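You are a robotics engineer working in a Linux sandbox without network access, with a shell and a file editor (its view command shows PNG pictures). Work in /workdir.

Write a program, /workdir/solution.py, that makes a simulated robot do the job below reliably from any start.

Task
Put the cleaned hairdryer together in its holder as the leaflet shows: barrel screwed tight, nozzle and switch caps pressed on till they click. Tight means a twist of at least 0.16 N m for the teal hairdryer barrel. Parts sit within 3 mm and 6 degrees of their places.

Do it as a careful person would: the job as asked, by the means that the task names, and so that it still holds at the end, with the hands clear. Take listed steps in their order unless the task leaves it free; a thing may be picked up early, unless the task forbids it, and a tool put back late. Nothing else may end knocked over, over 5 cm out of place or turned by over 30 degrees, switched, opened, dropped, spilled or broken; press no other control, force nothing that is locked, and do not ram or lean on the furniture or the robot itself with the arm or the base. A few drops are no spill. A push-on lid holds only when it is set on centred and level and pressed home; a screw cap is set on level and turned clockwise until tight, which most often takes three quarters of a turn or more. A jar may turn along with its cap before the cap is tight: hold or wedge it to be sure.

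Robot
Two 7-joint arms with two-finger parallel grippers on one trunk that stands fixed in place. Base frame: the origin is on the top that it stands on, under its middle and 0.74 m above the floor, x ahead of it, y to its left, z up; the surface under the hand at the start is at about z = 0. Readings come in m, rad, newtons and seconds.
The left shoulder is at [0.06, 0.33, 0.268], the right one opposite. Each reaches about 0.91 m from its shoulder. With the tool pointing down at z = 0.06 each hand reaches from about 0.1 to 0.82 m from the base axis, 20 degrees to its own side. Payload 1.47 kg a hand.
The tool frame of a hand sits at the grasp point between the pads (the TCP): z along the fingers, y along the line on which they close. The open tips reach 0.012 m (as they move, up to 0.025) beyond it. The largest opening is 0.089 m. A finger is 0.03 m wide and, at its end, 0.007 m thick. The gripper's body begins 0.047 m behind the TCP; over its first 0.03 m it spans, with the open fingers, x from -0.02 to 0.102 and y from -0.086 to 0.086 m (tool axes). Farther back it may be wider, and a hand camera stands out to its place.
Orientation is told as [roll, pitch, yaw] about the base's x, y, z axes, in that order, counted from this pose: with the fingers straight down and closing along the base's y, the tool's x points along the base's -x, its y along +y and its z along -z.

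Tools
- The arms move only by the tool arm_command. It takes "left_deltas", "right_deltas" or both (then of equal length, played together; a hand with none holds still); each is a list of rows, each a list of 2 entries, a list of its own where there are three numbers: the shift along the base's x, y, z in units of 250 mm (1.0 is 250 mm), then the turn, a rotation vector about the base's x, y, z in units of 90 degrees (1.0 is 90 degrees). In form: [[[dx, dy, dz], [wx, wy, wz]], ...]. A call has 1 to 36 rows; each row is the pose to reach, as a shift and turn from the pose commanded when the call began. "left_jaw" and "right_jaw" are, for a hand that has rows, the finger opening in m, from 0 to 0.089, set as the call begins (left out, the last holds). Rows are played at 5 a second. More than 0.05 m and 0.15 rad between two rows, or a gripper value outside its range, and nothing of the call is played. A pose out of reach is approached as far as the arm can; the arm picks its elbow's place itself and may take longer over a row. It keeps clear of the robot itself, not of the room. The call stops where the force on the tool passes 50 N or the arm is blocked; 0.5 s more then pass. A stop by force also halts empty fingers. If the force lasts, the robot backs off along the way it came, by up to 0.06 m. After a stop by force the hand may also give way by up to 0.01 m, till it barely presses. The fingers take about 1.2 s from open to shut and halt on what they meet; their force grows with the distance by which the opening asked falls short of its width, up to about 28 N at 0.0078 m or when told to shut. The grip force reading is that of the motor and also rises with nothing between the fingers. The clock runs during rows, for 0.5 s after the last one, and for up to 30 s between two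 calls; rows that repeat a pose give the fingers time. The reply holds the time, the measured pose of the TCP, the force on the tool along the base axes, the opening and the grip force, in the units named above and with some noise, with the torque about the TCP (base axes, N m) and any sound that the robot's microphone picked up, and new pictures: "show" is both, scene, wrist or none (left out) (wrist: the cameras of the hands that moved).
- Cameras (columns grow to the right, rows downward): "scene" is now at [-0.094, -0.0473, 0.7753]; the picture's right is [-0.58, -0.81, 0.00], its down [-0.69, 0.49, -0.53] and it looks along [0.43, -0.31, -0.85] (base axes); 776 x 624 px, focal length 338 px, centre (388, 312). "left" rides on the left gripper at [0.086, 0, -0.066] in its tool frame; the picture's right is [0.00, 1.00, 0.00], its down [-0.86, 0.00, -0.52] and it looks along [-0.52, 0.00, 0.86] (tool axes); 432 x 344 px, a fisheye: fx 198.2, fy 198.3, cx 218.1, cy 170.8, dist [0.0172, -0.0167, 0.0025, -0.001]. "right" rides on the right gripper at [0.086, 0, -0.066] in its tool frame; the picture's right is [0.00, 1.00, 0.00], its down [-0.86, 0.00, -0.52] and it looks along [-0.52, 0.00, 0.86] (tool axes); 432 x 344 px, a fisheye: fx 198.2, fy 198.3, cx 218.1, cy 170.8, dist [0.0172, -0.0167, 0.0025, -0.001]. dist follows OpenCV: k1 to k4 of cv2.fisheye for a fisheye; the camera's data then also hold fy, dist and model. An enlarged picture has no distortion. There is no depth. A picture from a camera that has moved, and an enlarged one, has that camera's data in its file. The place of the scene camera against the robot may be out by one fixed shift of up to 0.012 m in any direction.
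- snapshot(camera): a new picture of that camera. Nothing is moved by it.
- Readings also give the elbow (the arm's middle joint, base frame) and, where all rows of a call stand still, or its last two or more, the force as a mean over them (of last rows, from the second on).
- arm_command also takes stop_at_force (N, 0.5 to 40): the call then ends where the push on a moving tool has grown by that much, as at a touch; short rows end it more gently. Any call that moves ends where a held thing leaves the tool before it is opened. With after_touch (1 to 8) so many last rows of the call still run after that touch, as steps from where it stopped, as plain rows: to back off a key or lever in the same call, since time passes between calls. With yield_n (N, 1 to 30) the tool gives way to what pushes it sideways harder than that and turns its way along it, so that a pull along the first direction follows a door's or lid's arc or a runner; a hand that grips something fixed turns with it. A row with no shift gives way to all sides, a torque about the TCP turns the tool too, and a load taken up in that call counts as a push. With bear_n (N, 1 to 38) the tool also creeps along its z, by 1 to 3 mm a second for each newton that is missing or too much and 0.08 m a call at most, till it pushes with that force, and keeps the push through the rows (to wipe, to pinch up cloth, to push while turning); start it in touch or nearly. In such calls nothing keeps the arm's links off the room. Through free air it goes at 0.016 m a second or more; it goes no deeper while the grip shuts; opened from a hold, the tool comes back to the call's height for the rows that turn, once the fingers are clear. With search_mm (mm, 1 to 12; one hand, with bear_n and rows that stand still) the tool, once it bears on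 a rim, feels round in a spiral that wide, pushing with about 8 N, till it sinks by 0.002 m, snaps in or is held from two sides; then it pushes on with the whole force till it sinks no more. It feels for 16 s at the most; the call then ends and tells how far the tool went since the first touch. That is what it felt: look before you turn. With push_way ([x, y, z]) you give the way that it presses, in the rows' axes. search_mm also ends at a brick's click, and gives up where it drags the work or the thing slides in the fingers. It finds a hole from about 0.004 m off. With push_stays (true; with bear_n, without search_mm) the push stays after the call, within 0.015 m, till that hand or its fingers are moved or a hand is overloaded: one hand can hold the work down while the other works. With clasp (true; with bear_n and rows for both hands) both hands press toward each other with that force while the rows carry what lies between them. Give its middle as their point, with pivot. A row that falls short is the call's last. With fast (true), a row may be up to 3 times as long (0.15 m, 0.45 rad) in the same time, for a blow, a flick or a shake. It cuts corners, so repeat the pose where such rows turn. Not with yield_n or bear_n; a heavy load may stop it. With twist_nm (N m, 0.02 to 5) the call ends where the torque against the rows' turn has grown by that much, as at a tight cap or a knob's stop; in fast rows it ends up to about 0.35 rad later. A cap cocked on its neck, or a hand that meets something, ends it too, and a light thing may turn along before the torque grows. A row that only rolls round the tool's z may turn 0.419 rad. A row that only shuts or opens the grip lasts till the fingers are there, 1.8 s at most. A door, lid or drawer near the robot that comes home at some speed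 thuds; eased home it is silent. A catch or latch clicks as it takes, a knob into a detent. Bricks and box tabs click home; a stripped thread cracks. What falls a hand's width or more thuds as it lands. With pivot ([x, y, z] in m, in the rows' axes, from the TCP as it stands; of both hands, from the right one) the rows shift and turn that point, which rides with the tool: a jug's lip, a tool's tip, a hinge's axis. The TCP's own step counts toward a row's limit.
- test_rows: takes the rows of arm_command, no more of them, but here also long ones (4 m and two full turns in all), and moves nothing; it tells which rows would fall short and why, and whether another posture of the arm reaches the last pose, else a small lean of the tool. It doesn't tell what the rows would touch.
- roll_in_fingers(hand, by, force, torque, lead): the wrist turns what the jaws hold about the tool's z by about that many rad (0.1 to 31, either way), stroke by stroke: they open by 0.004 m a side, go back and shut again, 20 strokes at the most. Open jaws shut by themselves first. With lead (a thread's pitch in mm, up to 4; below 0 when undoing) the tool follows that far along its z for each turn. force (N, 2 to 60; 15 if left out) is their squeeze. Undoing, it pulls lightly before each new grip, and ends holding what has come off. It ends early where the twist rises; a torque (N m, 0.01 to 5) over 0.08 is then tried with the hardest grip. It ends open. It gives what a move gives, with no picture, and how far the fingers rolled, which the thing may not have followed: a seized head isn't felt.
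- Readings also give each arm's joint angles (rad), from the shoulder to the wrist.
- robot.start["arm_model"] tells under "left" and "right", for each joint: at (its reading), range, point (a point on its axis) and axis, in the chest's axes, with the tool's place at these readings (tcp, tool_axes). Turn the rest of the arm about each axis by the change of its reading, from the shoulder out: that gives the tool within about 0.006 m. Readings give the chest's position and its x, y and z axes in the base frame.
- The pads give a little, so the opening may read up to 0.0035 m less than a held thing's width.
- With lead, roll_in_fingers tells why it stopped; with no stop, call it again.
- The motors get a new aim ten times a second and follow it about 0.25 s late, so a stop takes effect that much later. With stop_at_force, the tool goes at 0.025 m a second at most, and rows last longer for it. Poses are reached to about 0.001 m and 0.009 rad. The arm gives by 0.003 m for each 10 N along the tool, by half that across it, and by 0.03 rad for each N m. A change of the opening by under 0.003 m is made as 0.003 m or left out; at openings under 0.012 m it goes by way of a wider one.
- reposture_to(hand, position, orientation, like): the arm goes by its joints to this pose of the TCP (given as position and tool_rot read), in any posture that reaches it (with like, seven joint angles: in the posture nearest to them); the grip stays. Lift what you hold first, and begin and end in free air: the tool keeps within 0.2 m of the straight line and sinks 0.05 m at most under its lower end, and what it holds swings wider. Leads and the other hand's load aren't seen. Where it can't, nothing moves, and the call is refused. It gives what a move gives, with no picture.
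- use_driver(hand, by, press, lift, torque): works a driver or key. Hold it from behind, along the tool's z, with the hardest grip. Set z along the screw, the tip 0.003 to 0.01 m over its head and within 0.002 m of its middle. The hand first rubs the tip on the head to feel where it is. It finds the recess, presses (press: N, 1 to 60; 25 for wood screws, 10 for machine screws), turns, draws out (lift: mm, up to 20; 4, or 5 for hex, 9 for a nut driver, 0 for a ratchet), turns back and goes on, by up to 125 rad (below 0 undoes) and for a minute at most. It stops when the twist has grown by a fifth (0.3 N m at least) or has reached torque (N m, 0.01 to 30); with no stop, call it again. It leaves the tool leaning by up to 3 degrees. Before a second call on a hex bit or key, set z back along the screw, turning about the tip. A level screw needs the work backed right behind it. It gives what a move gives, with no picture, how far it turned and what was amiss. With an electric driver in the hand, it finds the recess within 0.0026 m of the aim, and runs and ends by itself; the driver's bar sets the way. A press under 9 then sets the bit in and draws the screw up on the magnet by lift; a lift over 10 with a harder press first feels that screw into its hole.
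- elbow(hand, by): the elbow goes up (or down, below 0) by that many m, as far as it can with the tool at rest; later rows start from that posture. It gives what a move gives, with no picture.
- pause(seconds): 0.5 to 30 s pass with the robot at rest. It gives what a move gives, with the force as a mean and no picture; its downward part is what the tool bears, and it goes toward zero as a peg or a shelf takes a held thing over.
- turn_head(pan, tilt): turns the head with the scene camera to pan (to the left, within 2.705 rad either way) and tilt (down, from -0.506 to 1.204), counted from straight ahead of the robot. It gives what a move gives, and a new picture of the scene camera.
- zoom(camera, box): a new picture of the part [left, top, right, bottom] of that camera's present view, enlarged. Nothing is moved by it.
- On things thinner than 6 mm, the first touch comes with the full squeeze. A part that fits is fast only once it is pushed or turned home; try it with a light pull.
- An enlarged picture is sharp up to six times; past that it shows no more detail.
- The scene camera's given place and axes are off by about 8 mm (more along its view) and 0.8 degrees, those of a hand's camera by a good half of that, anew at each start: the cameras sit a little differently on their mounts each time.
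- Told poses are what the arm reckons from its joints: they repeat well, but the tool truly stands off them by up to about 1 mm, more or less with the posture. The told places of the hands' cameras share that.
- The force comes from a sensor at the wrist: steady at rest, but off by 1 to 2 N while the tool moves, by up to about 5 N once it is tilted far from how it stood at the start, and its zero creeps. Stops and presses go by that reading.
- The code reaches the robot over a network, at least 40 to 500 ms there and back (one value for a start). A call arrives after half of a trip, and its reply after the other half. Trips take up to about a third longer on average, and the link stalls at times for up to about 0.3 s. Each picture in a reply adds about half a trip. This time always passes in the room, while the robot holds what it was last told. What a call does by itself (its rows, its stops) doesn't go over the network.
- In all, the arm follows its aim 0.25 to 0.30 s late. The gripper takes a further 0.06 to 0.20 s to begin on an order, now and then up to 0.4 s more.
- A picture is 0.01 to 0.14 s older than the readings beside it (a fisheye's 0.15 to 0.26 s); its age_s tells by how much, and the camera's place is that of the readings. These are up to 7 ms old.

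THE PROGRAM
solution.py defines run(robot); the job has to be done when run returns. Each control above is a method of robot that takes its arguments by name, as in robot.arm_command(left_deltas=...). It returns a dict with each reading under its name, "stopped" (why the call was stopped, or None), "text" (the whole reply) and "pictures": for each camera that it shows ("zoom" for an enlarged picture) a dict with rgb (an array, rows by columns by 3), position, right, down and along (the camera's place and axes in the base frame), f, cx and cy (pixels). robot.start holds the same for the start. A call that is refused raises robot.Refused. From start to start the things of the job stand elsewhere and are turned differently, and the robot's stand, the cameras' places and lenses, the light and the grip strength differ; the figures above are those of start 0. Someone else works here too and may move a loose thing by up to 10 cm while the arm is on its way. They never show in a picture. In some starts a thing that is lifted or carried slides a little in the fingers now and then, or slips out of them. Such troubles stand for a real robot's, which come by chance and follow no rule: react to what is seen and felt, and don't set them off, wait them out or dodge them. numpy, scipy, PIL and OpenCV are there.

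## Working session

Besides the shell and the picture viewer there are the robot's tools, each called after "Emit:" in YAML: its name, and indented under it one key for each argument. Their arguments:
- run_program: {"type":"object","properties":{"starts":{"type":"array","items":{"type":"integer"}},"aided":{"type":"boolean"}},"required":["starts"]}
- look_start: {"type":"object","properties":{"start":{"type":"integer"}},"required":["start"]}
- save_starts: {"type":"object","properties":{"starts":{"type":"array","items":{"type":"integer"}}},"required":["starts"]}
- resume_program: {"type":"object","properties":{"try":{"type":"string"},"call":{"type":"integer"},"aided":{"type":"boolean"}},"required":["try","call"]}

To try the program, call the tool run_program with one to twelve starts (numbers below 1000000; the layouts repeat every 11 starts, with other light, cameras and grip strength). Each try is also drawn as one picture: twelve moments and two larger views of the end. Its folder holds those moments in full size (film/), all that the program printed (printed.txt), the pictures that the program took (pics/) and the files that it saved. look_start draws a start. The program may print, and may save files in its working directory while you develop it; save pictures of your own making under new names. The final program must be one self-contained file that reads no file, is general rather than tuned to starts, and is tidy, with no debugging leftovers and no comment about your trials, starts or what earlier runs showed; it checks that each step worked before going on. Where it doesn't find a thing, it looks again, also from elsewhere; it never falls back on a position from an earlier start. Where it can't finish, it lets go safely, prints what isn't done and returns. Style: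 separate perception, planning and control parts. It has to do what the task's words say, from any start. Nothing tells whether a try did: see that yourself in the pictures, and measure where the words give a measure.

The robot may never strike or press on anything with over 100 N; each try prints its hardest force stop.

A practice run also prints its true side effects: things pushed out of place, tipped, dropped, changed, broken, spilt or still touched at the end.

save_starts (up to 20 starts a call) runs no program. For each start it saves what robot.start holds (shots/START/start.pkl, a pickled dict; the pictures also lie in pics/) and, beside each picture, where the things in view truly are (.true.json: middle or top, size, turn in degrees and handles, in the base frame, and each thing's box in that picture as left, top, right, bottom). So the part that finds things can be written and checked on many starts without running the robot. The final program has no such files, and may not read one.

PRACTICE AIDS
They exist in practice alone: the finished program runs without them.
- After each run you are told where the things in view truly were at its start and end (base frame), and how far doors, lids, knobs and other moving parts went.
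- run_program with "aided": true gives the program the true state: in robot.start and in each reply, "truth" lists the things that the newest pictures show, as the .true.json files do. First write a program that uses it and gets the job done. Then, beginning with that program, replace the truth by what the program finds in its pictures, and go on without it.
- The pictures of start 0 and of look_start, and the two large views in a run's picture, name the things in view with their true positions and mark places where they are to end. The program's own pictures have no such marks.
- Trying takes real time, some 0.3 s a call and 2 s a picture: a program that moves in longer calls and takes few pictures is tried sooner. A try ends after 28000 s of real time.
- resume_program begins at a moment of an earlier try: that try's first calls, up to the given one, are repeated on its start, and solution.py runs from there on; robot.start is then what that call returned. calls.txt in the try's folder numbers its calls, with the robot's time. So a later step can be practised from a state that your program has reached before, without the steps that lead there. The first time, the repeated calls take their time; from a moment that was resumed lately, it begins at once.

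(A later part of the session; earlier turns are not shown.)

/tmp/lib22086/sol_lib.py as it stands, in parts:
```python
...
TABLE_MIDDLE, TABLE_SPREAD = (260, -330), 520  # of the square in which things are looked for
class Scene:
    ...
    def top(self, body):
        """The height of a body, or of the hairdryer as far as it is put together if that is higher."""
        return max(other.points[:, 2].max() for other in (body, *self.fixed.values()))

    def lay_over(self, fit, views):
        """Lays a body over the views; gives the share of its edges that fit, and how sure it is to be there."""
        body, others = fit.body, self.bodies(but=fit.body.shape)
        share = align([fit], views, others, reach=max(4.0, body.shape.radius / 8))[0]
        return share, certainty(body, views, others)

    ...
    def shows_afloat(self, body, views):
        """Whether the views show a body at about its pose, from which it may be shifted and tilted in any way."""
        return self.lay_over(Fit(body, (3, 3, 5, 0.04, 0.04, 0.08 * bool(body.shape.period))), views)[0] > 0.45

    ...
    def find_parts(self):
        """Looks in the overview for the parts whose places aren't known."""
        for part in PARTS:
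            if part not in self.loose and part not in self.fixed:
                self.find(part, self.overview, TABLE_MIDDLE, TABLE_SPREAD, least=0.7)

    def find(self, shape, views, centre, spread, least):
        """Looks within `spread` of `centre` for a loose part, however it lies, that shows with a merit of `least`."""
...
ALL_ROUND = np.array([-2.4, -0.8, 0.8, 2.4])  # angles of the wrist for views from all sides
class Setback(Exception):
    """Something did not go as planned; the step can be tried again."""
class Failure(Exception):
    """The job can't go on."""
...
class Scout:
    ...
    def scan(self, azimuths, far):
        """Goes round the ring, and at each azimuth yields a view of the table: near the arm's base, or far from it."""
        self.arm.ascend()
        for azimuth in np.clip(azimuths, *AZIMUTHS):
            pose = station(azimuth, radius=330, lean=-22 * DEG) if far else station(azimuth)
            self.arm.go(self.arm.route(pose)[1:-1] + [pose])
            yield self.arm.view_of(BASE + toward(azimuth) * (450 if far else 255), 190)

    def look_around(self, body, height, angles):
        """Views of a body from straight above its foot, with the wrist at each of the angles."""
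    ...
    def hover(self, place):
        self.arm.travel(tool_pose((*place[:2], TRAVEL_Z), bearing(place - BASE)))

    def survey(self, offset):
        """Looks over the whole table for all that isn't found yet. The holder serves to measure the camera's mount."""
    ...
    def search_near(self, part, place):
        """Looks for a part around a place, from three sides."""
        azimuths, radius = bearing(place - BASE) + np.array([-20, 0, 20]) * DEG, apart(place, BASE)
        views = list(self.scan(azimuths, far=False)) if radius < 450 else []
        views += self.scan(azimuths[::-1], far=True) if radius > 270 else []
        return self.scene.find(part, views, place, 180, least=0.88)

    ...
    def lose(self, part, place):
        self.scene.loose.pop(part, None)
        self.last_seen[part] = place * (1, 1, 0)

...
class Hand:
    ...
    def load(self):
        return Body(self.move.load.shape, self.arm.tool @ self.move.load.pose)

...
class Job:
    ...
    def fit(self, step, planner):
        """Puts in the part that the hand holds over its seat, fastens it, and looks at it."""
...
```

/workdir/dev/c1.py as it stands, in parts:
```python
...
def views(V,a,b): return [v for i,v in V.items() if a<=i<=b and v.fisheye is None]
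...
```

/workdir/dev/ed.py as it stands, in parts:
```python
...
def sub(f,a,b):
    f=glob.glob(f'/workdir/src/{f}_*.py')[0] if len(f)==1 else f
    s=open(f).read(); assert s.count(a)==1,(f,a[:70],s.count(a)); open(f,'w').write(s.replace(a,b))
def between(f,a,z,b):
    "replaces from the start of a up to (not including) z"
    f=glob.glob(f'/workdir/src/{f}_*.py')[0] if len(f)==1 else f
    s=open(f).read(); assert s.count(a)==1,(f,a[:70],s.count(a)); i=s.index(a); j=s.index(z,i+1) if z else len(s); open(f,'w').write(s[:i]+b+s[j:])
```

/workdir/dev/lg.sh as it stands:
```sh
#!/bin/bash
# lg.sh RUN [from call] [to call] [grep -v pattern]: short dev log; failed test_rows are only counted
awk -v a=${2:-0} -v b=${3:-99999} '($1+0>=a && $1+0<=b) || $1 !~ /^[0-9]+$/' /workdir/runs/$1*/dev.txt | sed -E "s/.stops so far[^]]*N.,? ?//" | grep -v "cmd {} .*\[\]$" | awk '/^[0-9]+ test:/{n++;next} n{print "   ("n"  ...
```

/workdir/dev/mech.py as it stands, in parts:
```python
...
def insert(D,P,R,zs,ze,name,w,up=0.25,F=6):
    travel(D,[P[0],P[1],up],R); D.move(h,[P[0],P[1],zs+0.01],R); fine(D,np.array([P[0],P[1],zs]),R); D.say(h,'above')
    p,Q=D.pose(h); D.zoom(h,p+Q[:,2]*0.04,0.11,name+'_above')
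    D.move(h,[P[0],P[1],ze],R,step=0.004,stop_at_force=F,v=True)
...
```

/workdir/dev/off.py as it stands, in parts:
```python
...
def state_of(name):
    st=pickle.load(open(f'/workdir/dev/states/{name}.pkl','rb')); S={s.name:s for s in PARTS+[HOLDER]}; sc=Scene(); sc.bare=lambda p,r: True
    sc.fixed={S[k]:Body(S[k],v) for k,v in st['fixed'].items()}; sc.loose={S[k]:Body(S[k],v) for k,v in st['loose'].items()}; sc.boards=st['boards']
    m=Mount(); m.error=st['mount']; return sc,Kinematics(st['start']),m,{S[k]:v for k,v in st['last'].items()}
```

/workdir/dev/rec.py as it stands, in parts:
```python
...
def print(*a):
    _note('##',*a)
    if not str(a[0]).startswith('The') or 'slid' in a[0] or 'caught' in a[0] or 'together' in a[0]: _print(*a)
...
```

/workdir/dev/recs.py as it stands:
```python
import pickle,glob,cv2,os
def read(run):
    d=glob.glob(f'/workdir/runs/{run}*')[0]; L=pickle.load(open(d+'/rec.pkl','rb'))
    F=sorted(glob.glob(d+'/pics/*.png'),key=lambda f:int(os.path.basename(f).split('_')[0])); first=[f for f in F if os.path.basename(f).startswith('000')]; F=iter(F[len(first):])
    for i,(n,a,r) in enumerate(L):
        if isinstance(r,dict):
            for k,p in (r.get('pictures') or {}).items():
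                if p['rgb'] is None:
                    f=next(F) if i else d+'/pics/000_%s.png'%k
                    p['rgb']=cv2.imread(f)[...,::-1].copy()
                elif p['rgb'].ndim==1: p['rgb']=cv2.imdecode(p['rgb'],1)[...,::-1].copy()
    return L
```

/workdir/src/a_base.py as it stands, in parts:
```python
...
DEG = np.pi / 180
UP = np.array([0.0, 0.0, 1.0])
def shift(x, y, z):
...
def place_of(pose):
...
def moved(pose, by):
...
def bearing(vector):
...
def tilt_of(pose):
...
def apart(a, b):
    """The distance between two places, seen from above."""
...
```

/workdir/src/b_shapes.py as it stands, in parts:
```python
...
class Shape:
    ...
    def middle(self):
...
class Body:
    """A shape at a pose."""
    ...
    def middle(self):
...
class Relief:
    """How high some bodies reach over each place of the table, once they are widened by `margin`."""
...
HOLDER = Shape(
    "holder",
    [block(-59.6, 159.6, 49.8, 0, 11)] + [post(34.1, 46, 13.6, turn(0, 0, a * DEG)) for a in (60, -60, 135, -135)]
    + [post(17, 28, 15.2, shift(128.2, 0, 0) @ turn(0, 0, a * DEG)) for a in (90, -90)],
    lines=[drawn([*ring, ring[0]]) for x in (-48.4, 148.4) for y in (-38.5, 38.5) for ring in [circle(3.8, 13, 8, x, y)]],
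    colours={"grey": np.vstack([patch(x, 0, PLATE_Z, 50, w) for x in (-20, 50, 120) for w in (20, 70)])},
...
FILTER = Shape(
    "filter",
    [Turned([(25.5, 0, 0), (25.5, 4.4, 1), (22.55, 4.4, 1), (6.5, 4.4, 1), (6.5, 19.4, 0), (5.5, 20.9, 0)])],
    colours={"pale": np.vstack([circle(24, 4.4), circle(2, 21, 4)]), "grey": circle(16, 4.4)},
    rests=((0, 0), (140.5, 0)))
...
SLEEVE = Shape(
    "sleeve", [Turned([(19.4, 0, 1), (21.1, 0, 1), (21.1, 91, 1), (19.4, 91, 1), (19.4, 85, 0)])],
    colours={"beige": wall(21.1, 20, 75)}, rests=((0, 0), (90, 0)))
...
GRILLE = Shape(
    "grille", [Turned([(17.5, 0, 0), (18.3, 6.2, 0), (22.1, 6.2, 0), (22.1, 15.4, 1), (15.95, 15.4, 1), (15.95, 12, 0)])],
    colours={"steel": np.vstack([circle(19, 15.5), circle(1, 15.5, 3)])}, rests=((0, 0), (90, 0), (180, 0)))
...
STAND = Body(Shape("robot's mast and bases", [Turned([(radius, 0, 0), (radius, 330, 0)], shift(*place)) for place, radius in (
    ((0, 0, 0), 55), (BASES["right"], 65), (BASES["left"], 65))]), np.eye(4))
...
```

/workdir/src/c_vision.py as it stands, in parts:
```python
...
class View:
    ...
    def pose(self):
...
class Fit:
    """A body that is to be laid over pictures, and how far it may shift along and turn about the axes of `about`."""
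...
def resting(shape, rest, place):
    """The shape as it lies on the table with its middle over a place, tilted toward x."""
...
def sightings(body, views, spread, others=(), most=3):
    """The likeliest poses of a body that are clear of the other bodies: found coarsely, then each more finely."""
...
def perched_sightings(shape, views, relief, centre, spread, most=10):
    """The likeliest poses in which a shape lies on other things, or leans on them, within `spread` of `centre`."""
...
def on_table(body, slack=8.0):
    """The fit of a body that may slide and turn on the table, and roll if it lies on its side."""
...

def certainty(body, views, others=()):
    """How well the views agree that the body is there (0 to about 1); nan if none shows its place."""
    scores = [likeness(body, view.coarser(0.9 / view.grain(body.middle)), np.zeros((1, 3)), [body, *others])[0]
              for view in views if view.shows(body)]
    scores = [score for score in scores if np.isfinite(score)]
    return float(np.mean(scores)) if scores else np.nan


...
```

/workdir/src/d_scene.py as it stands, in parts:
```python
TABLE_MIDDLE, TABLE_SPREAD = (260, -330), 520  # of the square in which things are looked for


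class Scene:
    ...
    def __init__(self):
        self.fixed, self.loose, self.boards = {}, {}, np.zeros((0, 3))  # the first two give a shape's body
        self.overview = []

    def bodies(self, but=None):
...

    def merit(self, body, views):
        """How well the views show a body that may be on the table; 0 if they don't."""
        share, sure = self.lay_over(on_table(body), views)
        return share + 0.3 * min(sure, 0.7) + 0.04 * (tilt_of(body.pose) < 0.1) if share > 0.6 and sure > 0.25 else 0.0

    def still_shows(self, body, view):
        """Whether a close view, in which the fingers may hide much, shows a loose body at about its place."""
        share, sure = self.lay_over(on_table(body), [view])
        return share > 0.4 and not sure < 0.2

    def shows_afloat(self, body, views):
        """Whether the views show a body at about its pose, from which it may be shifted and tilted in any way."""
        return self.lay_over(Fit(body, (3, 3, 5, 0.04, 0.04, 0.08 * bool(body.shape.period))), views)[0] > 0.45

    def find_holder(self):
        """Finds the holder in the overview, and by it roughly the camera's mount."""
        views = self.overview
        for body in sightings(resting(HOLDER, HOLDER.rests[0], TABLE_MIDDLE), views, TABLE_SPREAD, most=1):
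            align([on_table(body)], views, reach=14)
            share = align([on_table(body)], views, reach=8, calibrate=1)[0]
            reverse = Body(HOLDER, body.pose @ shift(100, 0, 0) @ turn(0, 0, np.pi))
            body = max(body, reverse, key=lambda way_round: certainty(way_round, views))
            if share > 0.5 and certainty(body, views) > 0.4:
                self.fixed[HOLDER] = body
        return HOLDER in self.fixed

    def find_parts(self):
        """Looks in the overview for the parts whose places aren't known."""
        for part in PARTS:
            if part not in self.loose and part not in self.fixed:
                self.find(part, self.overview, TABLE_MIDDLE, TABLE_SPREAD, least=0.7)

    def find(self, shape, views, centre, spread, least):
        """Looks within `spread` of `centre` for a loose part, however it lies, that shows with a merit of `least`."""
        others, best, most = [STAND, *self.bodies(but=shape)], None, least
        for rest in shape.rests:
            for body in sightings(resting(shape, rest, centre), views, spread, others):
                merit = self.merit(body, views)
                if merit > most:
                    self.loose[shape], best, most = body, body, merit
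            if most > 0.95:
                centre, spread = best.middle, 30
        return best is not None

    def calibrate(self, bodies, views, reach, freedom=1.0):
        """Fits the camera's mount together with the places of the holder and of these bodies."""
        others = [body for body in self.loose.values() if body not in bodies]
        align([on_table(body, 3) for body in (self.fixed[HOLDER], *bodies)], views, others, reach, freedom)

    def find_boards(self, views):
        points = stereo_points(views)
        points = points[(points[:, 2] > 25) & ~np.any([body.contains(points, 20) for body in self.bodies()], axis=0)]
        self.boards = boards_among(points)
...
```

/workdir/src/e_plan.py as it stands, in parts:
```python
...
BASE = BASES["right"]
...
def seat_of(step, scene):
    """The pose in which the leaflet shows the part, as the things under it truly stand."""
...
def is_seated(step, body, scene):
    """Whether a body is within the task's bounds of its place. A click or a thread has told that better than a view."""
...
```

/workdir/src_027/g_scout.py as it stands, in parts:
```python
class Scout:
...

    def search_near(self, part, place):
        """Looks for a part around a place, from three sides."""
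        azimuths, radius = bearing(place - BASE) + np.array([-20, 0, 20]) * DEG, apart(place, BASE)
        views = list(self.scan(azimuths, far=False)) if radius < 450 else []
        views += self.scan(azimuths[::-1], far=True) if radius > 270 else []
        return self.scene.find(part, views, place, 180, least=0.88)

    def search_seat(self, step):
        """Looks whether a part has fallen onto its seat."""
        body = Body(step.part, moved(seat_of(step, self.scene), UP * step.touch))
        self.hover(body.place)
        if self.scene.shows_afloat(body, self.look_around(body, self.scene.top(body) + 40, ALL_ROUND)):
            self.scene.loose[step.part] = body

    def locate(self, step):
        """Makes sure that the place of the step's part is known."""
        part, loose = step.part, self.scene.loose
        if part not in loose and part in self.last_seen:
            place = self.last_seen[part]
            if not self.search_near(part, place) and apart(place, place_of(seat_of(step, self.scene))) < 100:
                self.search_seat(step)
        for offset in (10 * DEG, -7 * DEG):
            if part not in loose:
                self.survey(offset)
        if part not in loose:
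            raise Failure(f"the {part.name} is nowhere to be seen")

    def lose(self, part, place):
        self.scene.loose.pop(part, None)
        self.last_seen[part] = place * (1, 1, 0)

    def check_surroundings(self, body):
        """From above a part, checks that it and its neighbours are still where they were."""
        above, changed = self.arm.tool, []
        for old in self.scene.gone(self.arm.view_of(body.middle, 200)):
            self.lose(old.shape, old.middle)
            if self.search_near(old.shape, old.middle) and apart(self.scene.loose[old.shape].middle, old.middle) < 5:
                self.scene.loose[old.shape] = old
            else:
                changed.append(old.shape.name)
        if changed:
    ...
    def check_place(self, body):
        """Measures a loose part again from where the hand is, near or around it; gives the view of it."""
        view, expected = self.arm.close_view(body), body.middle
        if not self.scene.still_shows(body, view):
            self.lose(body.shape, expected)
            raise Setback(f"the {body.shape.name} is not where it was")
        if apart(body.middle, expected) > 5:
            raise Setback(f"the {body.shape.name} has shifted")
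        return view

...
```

```bash
cd /workdir; cat dev/t7.py; cat dev/off.py; cat dev/state.py; cat dev/ed.py
```

```text
from c1 import *
cases={'s':('028_start44','028_start44_338',SLEEVE,324,345,(346,-470)),'g':('028_start42','028_start42_575',GRILLE,549,575,(285,-440)),'f':('028_start43','028_start43_124',FILTER,100,124,(337,-190))}
for k in sys.argv[1]:
    run,name,part,a,b,at=cases[k]; sc,K,m,last=state_of(name); sc.loose.pop(part,None); L,V,T=load(run,m); vs=views(V,a,b)
    tr=[x for v in vs for x in v.truth if part.name in x['name']][-1]; print(part.name,len(vs),tr['centre'],tr['tilt'],tr['yaw'])
    t=time.time(); R=Relief(sc.bodies()); print('relief %.1f'%(time.time()-t))
    S=perched_sightings(part,vs,R,np.array([*at,0.]),150); print('%.0f s'%(time.time()-t))
    for b in S:
        s0='%s t%.0f h%.0f'%(b.middle.round(),tilt_of(b.pose)/DEG,bearing(b.pose[:3,2])/DEG)
        r=sc.lay_over(Fit(b,(4,4,5,0.15,0.15,0.15*bool(part.period)),shift(*b.middle)@shift(*-b.place)@b.pose),vs)
        print(s0,'->',b.middle.round(),'t%.0f h%.0f'%(tilt_of(b.pose)/DEG,bearing(b.pose[:3,2])/DEG),'s%.2f c%.2f'%r)
# offline helpers: loads the src parts and recorded runs
import glob,pickle,sys,time,os
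_src=''.join(open(f).read() for f in sorted(glob.glob('/workdir/src/[a-z]_*.py')))
_d='/tmp/lib%d'%os.getpid(); os.makedirs(_d,exist_ok=True); open(_d+'/sol_lib.py','w').write(_src); sys.path.insert(0,_d)
from sol_lib import *
from view import sheet
from recs import read
np.set_printoptions(precision=2,suppress=True,linewidth=170)
def tool_of(r,h='right'):
    T=np.eye(4); T[:3,:3]=Rotation.from_euler('xyz',r[h+'_tool_rot']).as_matrix(); return shift(*np.array(r[h+'_position'])*1000)@T@turn(0,np.pi,0)
def load(run,mount=None):
    L=read(run); mount=mount or Mount(); V={}; truth={}
    for i,(n,a,r) in enumerate(L):
        if not isinstance(r,dict): continue
        if 'right_position' in r: hand=Body(gripper(round(r['right_grip_width']*1000)),tool_of(r))
        for t in r.get('truth') or []: truth.setdefault(t['name'],t)
        for k,p in (r.get('pictures') or {}).items():
            if i and k!='scene' and a.get('camera')!='scene': V[i]=View(p,mount,hand); V[i].truth=r.get('truth'); V[i].name=str(i)
    return L,V,truth
def load_old(run,mount,w=89):
    V={}
    for l in pickle.load(open(f'/workdir/runs/{run}/log.pkl','rb')):
        if l.get('pose') is None: continue
        T=shift(*l['pose'][0]*1000); T[:3,:3]=l['pose'][1]; v=View(l['pic'],mount,Body(gripper(w),T)); v.name=l['name']; v.truth=l.get('truth'); V[l['name']]=v
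    return V
def true_body(shape,truth):
    truth=list(truth.values()) if isinstance(truth,dict) else truth
    key=shape.name.replace(' cap',' switch cap'); t=[t for t in truth if key in t['name']]
    if not t: return None
    t=t[0]; c=np.array(t['centre'])*1000; T=shift(*c)@turn(0,0,t['yaw']*DEG)
    T=T@shift(-62 if shape is HOUSING else 0,0,-t['size'][2]*500)
    if abs(T[2,3])<1.2: T[2,3]=0
    b=Body(shape,T); b.tilt=t['tilt']; b.centre=c; return b
def overlay(view,bodies,scale=1,crop=None,others=()):
    im=cv2.resize(view.rgb,None,fx=scale,fy=scale,interpolation=cv2.INTER_CUBIC); us=[]
    for b in bodies:
        p,w=outline(b,view.eye,[b,view.hand,*others]); u=(view.project(p)+0.5)*scale-0.5; us.append(u)
        for a in u:
            if np.abs(a).max()<1e4: cv2.circle(im,(int(a[0]*16),int(a[1]*16)),14,(0,255,0),-1,cv2.LINE_AA,4)
    if crop:
        c=np.vstack(us); c=((c.min(0)+c.max(0))/2).astype(int); im=cv2.getRectSubPix(im,(crop,crop),(float(c[0]),float(c[1])))
    return im
import json
def load_pics(run,mount,w=lambda i:89):
    d=glob.glob(f'/workdir/runs/{run}*')[0]; V={}; s=pickle.load(open('/workdir/shots/1/start.pkl','rb')); cam=inverse(tool_of(s))@View(s['pictures']['right'],mount,None).told
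    for f in sorted(glob.glob(d+'/pics/*.png')):
        i=int(os.path.basename(f)[:3])
        if i and 'scene' not in f:
            p=json.load(open(f[:-4]+'.json')); p['rgb']=cv2.imread(f)[...,::-1].copy(); v=View(p,mount,None); v.hand=Body(gripper(w(i)),v.told@inverse(cam)); v.name=str(i); V[i]=v
    return V
def mt(M): return np.r_[place_of(M.error),turn_between(np.eye(4),M.error)*1000]
def state_of(name):
    st=pickle.load(open(f'/workdir/dev/states/{name}.pkl','rb')); S={s.name:s for s in PARTS+[HOLDER]}; sc=Scene(); sc.bare=lambda p,r: True
    sc.fixed={S[k]:Body(S[k],v) for k,v in st['fixed'].items()}; sc.loose={S[k]:Body(S[k],v) for k,v in st['loose'].items()}; sc.boards=st['boards']
    m=Mount(); m.error=st['mount']; return sc,Kinematics(st['start']),m,{S[k]:v for k,v in st['last'].items()}
# state.py RUN CALL: replays the run's own program and saves the scene at that call as /workdir/dev/states/RUN_CALL.pkl
import sys,glob,pickle,os,importlib.util,numpy as np
from recs import read
run,upto=sys.argv[1],int(sys.argv[2]); d=glob.glob(f'/workdir/runs/{run}*')[0]
spec=importlib.util.spec_from_file_location('old',d+'/solution.py'); old=importlib.util.module_from_spec(spec); sys.modules['old']=old; spec.loader.exec_module(old)
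class Stop(BaseException): pass
class Replay:
    class Refused(Exception): pass
    log=[]
    def __init__(s,L): s.L=L; s.i=0; s.start=L[0][2]
    def __getattr__(s,n):
        def call(**k):
            if s.i>=upto or s.i+1>=len(s.L) or s.L[s.i+1][0]!=n: print('replay ends at',s.i,n); raise Stop
            s.i+=1; return s.L[s.i][2]
        return call
old._print=lambda *a: None
L=read(run); job=old.Job(Replay(L))
try: job.run()
except Stop: pass
sc=job.scene; s0=L[0][2]
st=dict(fixed={k.name:b.pose for k,b in sc.fixed.items()},loose={k.name:b.pose for k,b in sc.loose.items()},boards=sc.boards.round(1),mount=job.arm.mount.error,
  last={k.name:v for k,v in job.scout.last_seen.items()},start={**{k:v for k,v in s0.items() if k not in('pictures','truth','text')},'pictures':{k:{**p,'rgb':p['rgb'].shape} for k,p in s0['pictures'].items()}})
os.makedirs('states',exist_ok=True); pickle.dump(st,open(f'states/{run}_{upto}.pkl','wb')); print(list(st['fixed']),list(st['loose']),st['last'])
import glob
def sub(f,a,b):
    f=glob.glob(f'/workdir/src/{f}_*.py')[0] if len(f)==1 else f
    s=open(f).read(); assert s.count(a)==1,(f,a[:70],s.count(a)); open(f,'w').write(s.replace(a,b))
def between(f,a,z,b):
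    "replaces from the start of a up to (not including) z"
    f=glob.glob(f'/workdir/src/{f}_*.py')[0] if len(f)==1 else f
    s=open(f).read(); assert s.count(a)==1,(f,a[:70],s.count(a)); i=s.index(a); j=s.index(z,i+1) if z else len(s); open(f,'w').write(s[:i]+b+s[j:])
```

```bash
cd /workdir/dev; cat c1.py | head -30; for x in "028_start44 322 346" "028_start42 547 576" "028_start43 98 125"; do set -- $x; python3 - <<E
from recs import read
L=read('$1')
print('$1',[(i,L[i][0][:4]) for i in range($2,$3) if L[i][0]=='zoom'])
E
./lg.sh $1 $2 $3 'cmd' | cut -c1-140 | head -20; done
```

```text
# coil test set
from off import *
import re
def mount_of(run):
    l=[x for x in open(glob.glob(f'/workdir/runs/{run}*')[0]+'/dev.txt') if ' mount ' in x][1]
    v=[float(x) for x in re.findall(r'-?\d+\.\d*',l)]; m=Mount(); m.error=shift(*v[:3])@turn(*np.array(v[3:])/1000); return m
def views(V,a,b): return [v for i,v in V.items() if a<=i<=b and v.fisheye is None]
if __name__=='__main__':
  ims=[]
  for run,cases in (('025_start23',[((1,42),(429,92)),((281,281),(429,92)),((285,285),(429,92)),((293,305),(251,-646)),((313,313),(251,-646)),((315,315),(251,-646))]),
                  ('025_start13',[((1,42),(431,14)),((128,134),(347,-2)),((146,146),(347,-2)),((154,166),(398,-562)),((174,174),(398,-562)),((176,176),(398,-562)),((184,184),(398,-562)),((188,188),(398,-562))])):
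    L,V,T=load(run,mount_of(run))
    for (a,b),c in cases:
        sc=Scene(); vs=views(V,a,b); out=[]; best=None
        for rest in COIL.rests:
            for body in sightings(resting(COIL,rest,c),vs,40,most=2):
                r=sc.lay_over(on_table(body),vs); r[0]>0.5 and out.append('%s %s h%.0f s%.2f c%.2f'%(rest,body.middle[:2].round(1),bearing(body.pose[:3,2])/DEG,*r))
                if best is None or r[0]>best[0]: best=(r[0],body)
        print(run[-2:],a,len(vs),' | '.join(out))
        if len(vs)==1 and best: ims.append(overlay(vs[0],[best[1]]))
  cv2.imwrite('/workdir/pics/v.png',np.vstack([np.hstack(ims[r*4:r*4+4]) for r in range(2)])[...,::-1])
028_start44 [(327, 'zoom'), (329, 'zoom'), (331, 'zoom'), (333, 'zoom'), (335, 'zoom'), (337, 'zoom'), (340, 'zoom'), (342, 'zoom'), (344, 'zoom')]
323 INJECT sleeve 7 25 [346. -470. 115.]
324 ## Setback: dropped.
337 NOT FOUND sleeve
028_start42 [(552, 'zoom'), (554, 'zoom'), (556, 'zoom'), (560, 'zoom'), (562, 'zoom'), (564, 'zoom'), (566, 'zoom'), (569, 'zoom'), (571, 'zoom'), (573, 'zoom'), (575, 'zoom')]
548 INJECT grille 24 28 [285. -440. 182.]
549 ## Setback: dropped.
556 laid grille 3 [443.59 -352.96 7.7] tilt 0 share 0.33 c 0.21
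556 laid grille 3 [446.62 -523.25 7.7] tilt 0 share 0.39 c 0.14
556 laid grille 3 [459.82 -493.96 7.7] tilt 0 share 0.33 c 0.14
556 laid grille 3 [430.15 -394.13 22.1] tilt 90 share 0.65 c 0.64
556 laid grille 3 [430.2 -392.11 22.1] tilt 90 share 0.65 c 0.48
556 laid grille 3 [433.62 -466. 22.1] tilt 90 share 0.47 c 0.69
556 laid grille 3 [447.57 -351.29 7.7] tilt 180 share 0.43 c 0.18
556 laid grille 3 [447.42 -347.07 7.7] tilt 180 share 0.27 c 0.14
556 laid grille 3 [450.55 -393.63 7.7] tilt 180 share 0.19 c 0.08
556 NOT FOUND grille
566 laid grille 4 [285.49 -441.69 161.88] tilt 0 share 0.38 c 0.57
028_start43 [(103, 'zoom'), (105, 'zoom'), (107, 'zoom'), (109, 'zoom'), (111, 'zoom'), (113, 'zoom'), (118, 'zoom'), (120, 'zoom'), (122, 'zoom'), (124, 'zoom')]
99 INJECT filter 18 22 [337. -190. 91.]
100 ## Setback: dropped.
113 NOT FOUND filter
124 laid filter 4 [336.4 -189.92 26.19] tilt 1 share 0.52 c 0.02
124 LOCATED filter (array([336. -190. 26.]) 1 99) TRUTH (array([328. -168. 77.]) 0 173.0)
```

```bash
cd /workdir/dev; cat > /tmp/e.py <<'E'
import sys; sys.path.insert(0,'/workdir/dev')
from ed import *
sub('c','''def certainty(body, views, others=()):''','''def afloat(body, tilt):
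    """The fit of a body that may be shifted in any way, and be tilted by about `tilt`."""
    about = body.pose @ shift(*body.shape.middle * (0, 0, 1))
    return Fit(body, (3, 3, 4, tilt, tilt, 0.1 * bool(body.shape.period)), about)


def certainty(body, views, others=()):''')
sub('d','''TABLE_MIDDLE, TABLE_SPREAD = (260, -330), 520  # of the square in which things are looked for
''','''TABLE_MIDDLE, TABLE_SPREAD = (260, -330), 520  # of the square in which things are looked for
LIKELY, SURE = 0.7, 0.88  # merits from which a part counts as found: in the overview, and in views of its own
''')
sub('d','''        self.overview = []
''','''        self.overview, self.misses = [], []  # the last: shapes, with the places where they were sought in vain
''')
between('d','    def merit(self','    def still_shows','''    def merit(self, fit, views):
        """Lays a body over the views, and tells how well they show it; 0 if they don't."""
        share, sure = self.lay_over(fit, views)
        upright = tilt_of(fit.body.pose) < 0.1
        return share + 0.3 * min(sure, 0.7) + 0.04 * upright if share > 0.6 and sure > 0.25 else 0.0

''')
between('d','    def shows_afloat','    def find_holder','''    def shows_afloat(self, body, views):
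        """Whether the views show a body at about its pose, from which it may be a little shifted and tilted."""
        share, sure = self.lay_over(afloat(body, 0.04), views)
        return share > 0.45 and not sure < 0.1

''')
sub('d','TABLE_SPREAD, least=0.7)','TABLE_SPREAD, LIKELY)')
between('d','    def find(self','    def calibrate','''    def find(self, shape, views, centre, spread, least):
        """Looks within `spread` of `centre` for a part that lies on the table, and shows with a merit of `least`."""
        others, best, most = [STAND, *self.bodies(but=shape)], None, least
        for rest in shape.rests:
            for body in sightings(resting(shape, rest, centre), views, spread, others):
                merit = self.merit(on_table(body), views)
                merit -= 0.1 * sum(missed is shape and apart(place, body.middle) < 15 for missed, place in self.misses)
                if merit > most:
                    self.loose[shape], best, most = body, body, merit
            if most > 0.95:
                centre, spread = best.middle, 30
        return best is not None

    def find_perched(self, shape, views, centre, spread):
        """Gives the likeliest pose in which a part lies on other things or leans on them, or None."""
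        bodies = perched_sightings(shape, views, Relief(self.bodies(but=shape)), centre, spread)
        merits = [self.merit(afloat(body, 0.15), views) for body in bodies]
        return bodies[np.argmax(merits)] if bodies and max(merits) > LIKELY else None

''')
E
python3 /tmp/e.py; cat > t7.py <<'E'
from c1 import *
cases={'s':('028_start44','028_start44_338',SLEEVE,324,337,345,(346,-470)),'g':('028_start42','028_start42_575',GRILLE,549,556,566,(285,-440)),'f':('028_start43','028_start43_124',FILTER,100,113,124,(337,-190))}
for k in sys.argv[1]:
    run,name,part,a,b,c,at=cases[k]; sc,K,m,last=state_of(name); sc.loose.pop(part,None); L,V,T=load(run,m); vs=views(V,a,b); close=views(V,b+1,c)
    tr=[x for v in vs for x in v.truth if part.name in x['name']][-1]; print(part.name,len(vs),len(close),tr['centre'],tr['tilt'],tr['yaw'])
    t=time.time(); R=Relief(sc.bodies())
    S=perched_sightings(part,vs,R,np.array([*at,0.]),150); print('%.0f s'%(time.time()-t))
    for b in S:
        s0='%s t%.0f h%.0f'%(b.middle.round(),tilt_of(b.pose)/DEG,bearing(b.pose[:3,2])/DEG)
        r=sc.lay_over(afloat(b,0.15),vs); s1='%s t%.0f h%.0f'%(b.middle.round(),tilt_of(b.pose)/DEG,bearing(b.pose[:3,2])/DEG)
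        r2=sc.lay_over(afloat(b,0.15),close)
        print(s0,'->',s1,'s%.2f c%.2f'%r,'->',b.middle.round(),'t%.0f h%.0f'%(tilt_of(b.pose)/DEG,bearing(b.pose[:3,2])/DEG),'s%.2f c%.2f'%r2)
E
(python3 t7.py sg > /tmp/a.txt &  python3 t7.py f > /tmp/b.txt; wait); cat /tmp/a.txt /tmp/b.txt
```

```text
sleeve 6 3 [0.398, -0.455, 0.028] 80 46.0
17 s
[ 395. -453.   29.] t82 h105 -> [ 398. -455.   28.] t80 h103 s0.85 c0.79 -> [ 398. -455.   28.] t80 h103 s0.93 c0.88
[ 432. -420.   64.] t12 h103 -> [ 429. -419.   62.] t8 h105 s0.39 c0.31 -> [ 427. -419.   62.] t13 h159 s0.29 c0.28
[ 409. -384.   53.] t12 h51 -> [ 411. -386.   51.] t14 h52 s0.30 c0.33 -> [ 411. -386.   51.] t15 h50 s0.14 cnan
[ 423. -439.   65.] t165 h40 -> [ 420. -438.   62.] t165 h41 s0.35 c0.15 -> [ 419. -439.   61.] t164 h39 s0.20 c-0.06
[ 432. -420.   65.] t165 h-80 -> [ 429. -419.   64.] t168 h-83 s0.37 c0.27 -> [ 429. -419.   64.] t168 h-70 s0.14 cnan
[ 432. -421.   64.] t12 h103 -> [ 429. -419.   62.] t8 h108 s0.39 c0.37 -> [ 428. -420.   61.] t13 h155 s0.27 c0.30
[ 423. -444.   62.] t153 h51 -> [ 421. -443.   59.] t155 h57 s0.33 c0.27 -> [ 418. -445.   58.] t157 h53 s0.55 c0.42
[ 327. -616.   37.] t71 h124 -> [ 329. -612.   37.] t74 h127 s0.33 c0.32 -> [ 329. -609.   37.] t83 h128 s0.37 c0.49
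[ 395. -457.   30.] t82 h93 -> [ 398. -455.   28.] t80 h103 s0.85 c0.79 -> [ 398. -455.   28.] t80 h103 s0.94 c0.90
[ 427. -439.   63.] t24 h-138 -> [ 426. -439.   64.] t24 h-138 s0.35 c0.29 -> [ 425. -436.   65.] t26 h-132 s0.19 c0.06
grille 3 4 [0.287, -0.443, 0.166] 19 169.0
20 s
[ 289. -443.  169.] t13 h154 -> [ 287. -444.  167.] t20 h138 s0.95 c0.79 -> [ 287. -443.  167.] t20 h138 s0.83 c0.61
[ 258. -529.   30.] t63 h180 -> [ 257. -528.   28.] t65 h179 s0.64 c0.49 -> [ 257. -529.   28.] t66 h179 s0.42 c0.27
[ 318. -498.   32.] t114 h-14 -> [ 318. -498.   30.] t120 h-16 s0.43 c0.16 -> [ 316. -496.   30.] t117 h-14 s0.27 cnan
[ 251. -525.   32.] t114 h0 -> [ 249. -524.   32.] t116 h-0 s0.62 c0.47 -> [ 251. -522.   31.] t115 h-1 s0.38 c0.14
[ 246. -522.   32.] t101 h0 -> [ 245. -522.   30.] t103 h0 s0.67 c0.48 -> [ 247. -521.   32.] t101 h-1 s0.56 c0.36
[ 291. -447.  169.] t25 h138 -> [ 289. -445.  168.] t26 h139 s0.68 c0.67 -> [ 287. -443.  167.] t20 h138 s0.80 c0.58
[ 287. -443.  168.] t0 h0 -> [ 286. -443.  167.] t5 h99 s0.57 c0.54 -> [ 287. -443.  167.] t20 h138 s0.83 c0.58
[ 269. -536.   57.] t76 h180 -> [ 267. -535.   55.] t78 h179 s0.51 c0.27 -> [ 267. -535.   58.] t77 h180 s0.35 c-0.00
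[ 255. -518.   31.] t63 h166 -> [ 255. -518.   29.] t63 h169 s0.61 c0.44 -> [ 257. -520.   30.] t62 h169 s0.32 c0.16
[ 246. -536.   32.] t101 h-13 -> [ 246. -538.   32.] t107 h-9 s0.52 c0.43 -> [ 247. -537.   33.] t106 h-6 s0.36 c0.12
filter 6 4 [0.328, -0.168, 0.077] 0 173.0
24 s
[ 329. -169.   76.] t0 h0 -> [ 328. -168.   77.] t1 h57 s0.96 c0.90 -> [ 328. -168.   77.] t0 h-53 s0.95 cnan
[ 329. -169.   76.] t12 h-51 -> [ 328. -168.   77.] t1 h57 s0.96 c0.91 -> [ 328. -168.   77.] t0 h-46 s0.96 cnan
[ 329. -169.   74.] t12 h-103 -> [ 328. -168.   77.] t1 h65 s0.96 c0.90 -> [ 328. -168.   77.] t1 h-62 s0.96 cnan
[ 339. -166.   77.] t141 h36 -> [ 339. -165.   75.] t139 h32 s0.54 c0.39 -> [ 339. -165.   75.] t140 h32 s0.73 c0.06
[ 297. -276.   37.] t71 h-174 -> [ 297. -275.   37.] t71 h-175 s0.57 c0.22 -> [ 297. -275.   37.] t71 h-175 s0.00 cnan
[ 309. -264.   34.] t106 h0 -> [ 309. -264.   32.] t105 h-1 s0.73 c0.34 -> [ 309. -264.   32.] t105 h-1 s0.00 cnan
[ 339. -164.   76.] t129 h60 -> [ 338. -162.   78.] t131 h59 s0.52 c0.21 -> [ 339. -163.   77.] t130 h58 s0.72 c0.03
[ 297. -276.   36.] t82 h-174 -> [ 296. -276.   37.] t81 h-172 s0.48 c0.16 -> [ 296. -276.   37.] t81 h-172 s0.00 cnan
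[ 309. -278.   32.] t106 h12 -> [ 310. -277.   34.] t106 h8 s0.73 c0.30 -> [ 310. -277.   34.] t106 h8 s0.00 cnan
[ 341. -166.   78.] t129 h45 -> [ 340. -166.   78.] t130 h46 s0.54 c0.22 -> [ 340. -166.   77.] t130 h45 s0.75 c0.05
```

```bash
cd /workdir/dev; cat > /tmp/e.py <<'E'
import sys; sys.path.insert(0,'/workdir/dev')
from ed import *
between('d','    def merit(self','    def still_shows','''    def merit(self, fit, views):
        """Lays a body over the views, and tells how well they show it; 0 if they don't."""
        body, (share, sure) = fit.body, self.lay_over(fit, views)
        doubt = 0.1 * sum(shape is body.shape and apart(place, body.middle) < 15 for shape, place in self.misses)
        upright = tilt_of(body.pose) < 0.1
        return share + 0.3 * min(sure, 0.7) + 0.04 * upright - doubt if share > 0.6 and sure > 0.25 else 0.0

''')
sub('d','''                merit -= 0.1 * sum(missed is shape and apart(place, body.middle) < 15 for missed, place in self.misses)
''','')
between('d','    def find_perched','    def calibrate','''    def find_perched(self, shape, views, centre, spread):
        """Looks within `spread` of `centre` for a part that lies on other things, or leans on them."""
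        most = SURE
        for body in perched_sightings(shape, views, Relief(self.bodies(but=shape)), centre, spread):
            merit = self.merit(afloat(body, 0.15), views)
            if merit > most:
                self.loose[shape], most = body, merit
        return most > SURE

''')
between('g','    def search_near','    def lose(','''    def search_near(self, part, place):
        """Looks for a part around a place from three sides: on the table, and on top of other things."""
        azimuths, radius = bearing(place - BASE) + np.array([-20, 0, 20]) * DEG, apart(place, BASE)
        views = list(self.scan(azimuths, far=False)) if radius < 450 else []
        views += self.scan(azimuths[::-1], far=True) if radius > 270 else []
        place = place * (1, 1, 0)
        if not (self.scene.find(part, views, place, 180, SURE) or self.scene.find_perched(part, views, place, 150)):
            self.scene.misses.append((part, place))
        return part in self.scene.loose

    def search_seat(self, step):
        """Looks whether a part has fallen onto its seat."""
        scene, body = self.scene, Body(step.part, moved(seat_of(step, self.scene), UP * step.touch))
        self.hover(body.place)
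        if scene.shows_afloat(body, self.look_around(body, scene.top(body) + 40, ALL_ROUND)):
            done = is_seated(step, body, scene) and not step.fastening
            (scene.fixed if done else scene.loose)[step.part] = body

    def search_table(self, part, offset):
        """Surveys the table for a part, and goes to each sighting of it till one turns out to be true."""
        self.survey(offset)
        while part in self.scene.loose and not self.search_near(part, self.scene.loose.pop(part).middle):
            self.scene.find_parts()

    def locate(self, step):
        """Makes sure that the place of the step's part is known."""
        part, scene = step.part, self.scene
        place = self.last_seen.get(part)
        searches = [] if place is None else [partial(self.search_near, part, place)]
        if place is not None and apart(place, place_of(seat_of(step, scene))) < 100:
            searches.append(partial(self.search_seat, step))
        searches += [partial(self.search_table, part, 10 * DEG),
                     partial(self.search_near, part, scene.fixed[HOLDER].middle),
                     partial(self.search_table, part, -7 * DEG)]
        while part not in scene.loose and part not in scene.fixed:
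            if not searches:
                raise Failure(f"the {part.name} is nowhere to be seen")
            searches.pop(0)()

''')
sub('g','self.last_seen[part] = place * (1, 1, 0)','self.last_seen[part] = place')
sub('g','''            self.lose(body.shape, expected)
            raise Setback(f"the {body.shape.name} is not where it was")''','''            self.lose(body.shape, expected)
            self.scene.misses.append((body.shape, expected))
            raise Setback(f"the {body.shape.name} is not where it was")''')
E
python3 /tmp/e.py; cat t4.py; cat p1.py
```

```text
from p1 import *
i=7; sc,T=scene_of(i); sc.fixed[HOLDER]=Body(HOLDER,shift(*CUPS[i],0)@turn(0,0,-np.pi/2)); sc.boards=leaflet(i)
K=Kinematics(pickle.load(open(f'/workdir/shots/{i}/start.pkl','rb')))
for s in STEPS[:3]: sc.fixed[s.part]=Body(s.part,seat_of(s,sc)); del sc.loose[s.part]
for h in (150,-30):
  sc.loose[COIL]=b=Body(COIL,rest_pose(COIL,(90,0),h*DEG,(258,-66)))
  pl=Planner(sc,STEPS[3],K,lambda w:True); o=list(grasps(b)); print(h,np.array(pl.free_spots)[:,:2].round().tolist())
  for (g,t),c,s in zip(o,pl.costs(o),K.strains([t for _,t in o])):
    if not np.isfinite(s) or abs(lean_of(t))<0.4: continue
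    hd=Body(gripper(g.opening),t); m=Move(g,way_down(t,backed(t)),Body(COIL,inverse(t)@b.pose))
    if np.isfinite(c): print(P(t),'%.1f %.1f'%(s,c),K.follows(m.fetch),pl.fetches(m),len(pl.rests(m,0)),pl.completes(m,t,pl.rests(m,0)),gripper(round(g.width+2)).contains(m.load.points).any())
# offline planner check on the true layouts
from off import *
import json,glob
CUPS={0:(335,-290),1:(335,-90),2:(335,-190),3:(335,-340),4:(335,-290),5:(335,-290),9:(285,-440),6:(335,-390),8:(335,-240),10:(335,-190),7:(335,-290)}
HEAD={}
def rest_pose(p,rest,h,c): return shift(c[0],c[1],0)@turn(0,0,h)@resting(p,rest,(0,0)).pose
def layout(i):
    T={}
    for f in glob.glob(f'/workdir/shots/{i}/pics/*.true.json'):
        d=json.load(open(f)); d=d if isinstance(d,list) else d.get('things',d)
        for t in d: T[t['name']]=t
    return T
def scene_of(i):
    T=layout(i); sc=Scene(); sc.bare=lambda p,r: True
    for p in PARTS:
        b=true_body(p,T)
        if b is None: print('missing',p.name); continue
        if b.tilt>30:
            b.pose=rest_pose(p,(95.6,0),HEAD.get(i,[t for n,t in T.items() if 'barrel' in n][0]['yaw'])*DEG,b.centre)
        sc.loose[p]=b
    return sc,T
def leaflet(i): return np.array([(CUPS[i][0]+160+0.33*z,CUPS[i][1]+{1:-7,3:29,7:0}.get(i,-30)+y,z) for y in range(-215,216,10) for z in range(0,280,7)],float)
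def P(T): return '%s h%.0f l%.0f tw%.0f'%(place_of(T).round(),heading_of(T)/DEG,lean_of(T)/DEG,ring_place(T)[1]/DEG)
if __name__=='__main__':
  for i in map(int,sys.argv[1:]):
    sc,T=scene_of(i)
    if i not in CUPS: print(i,{n:t['centre'] for n,t in T.items()}); continue
    sc.fixed[HOLDER]=Body(HOLDER,shift(*CUPS[i],0)@turn(0,0,-np.pi/2))
    sc.boards=leaflet(i)
    K=Kinematics(pickle.load(open(f'/workdir/shots/{i}/start.pkl','rb')))
    for st in STEPS:
        for n in range(4):
            t=time.time(); m=Planner(sc,st,K,lambda w:True).next_move([])
            if not m: print(i,st.part.name,'NONE',sc.loose[st.part].middle,'%.1fs'%(time.time()-t)); break
            print(i,st.part.name,P(m.fetch[-1]),'->',P(m.tool),m.seats,'top %.0f'%max(p[2,3] for p in m.carry),len(m.carry),'%.1fs'%(time.time()-t))
            if m.seats: break
            sc.loose[st.part]=Body(st.part,m.goal)
        del sc.loose[st.part]; sc.fixed[st.part]=Body(st.part,m.goal if m and m.seats else seat_of(st,sc))
```

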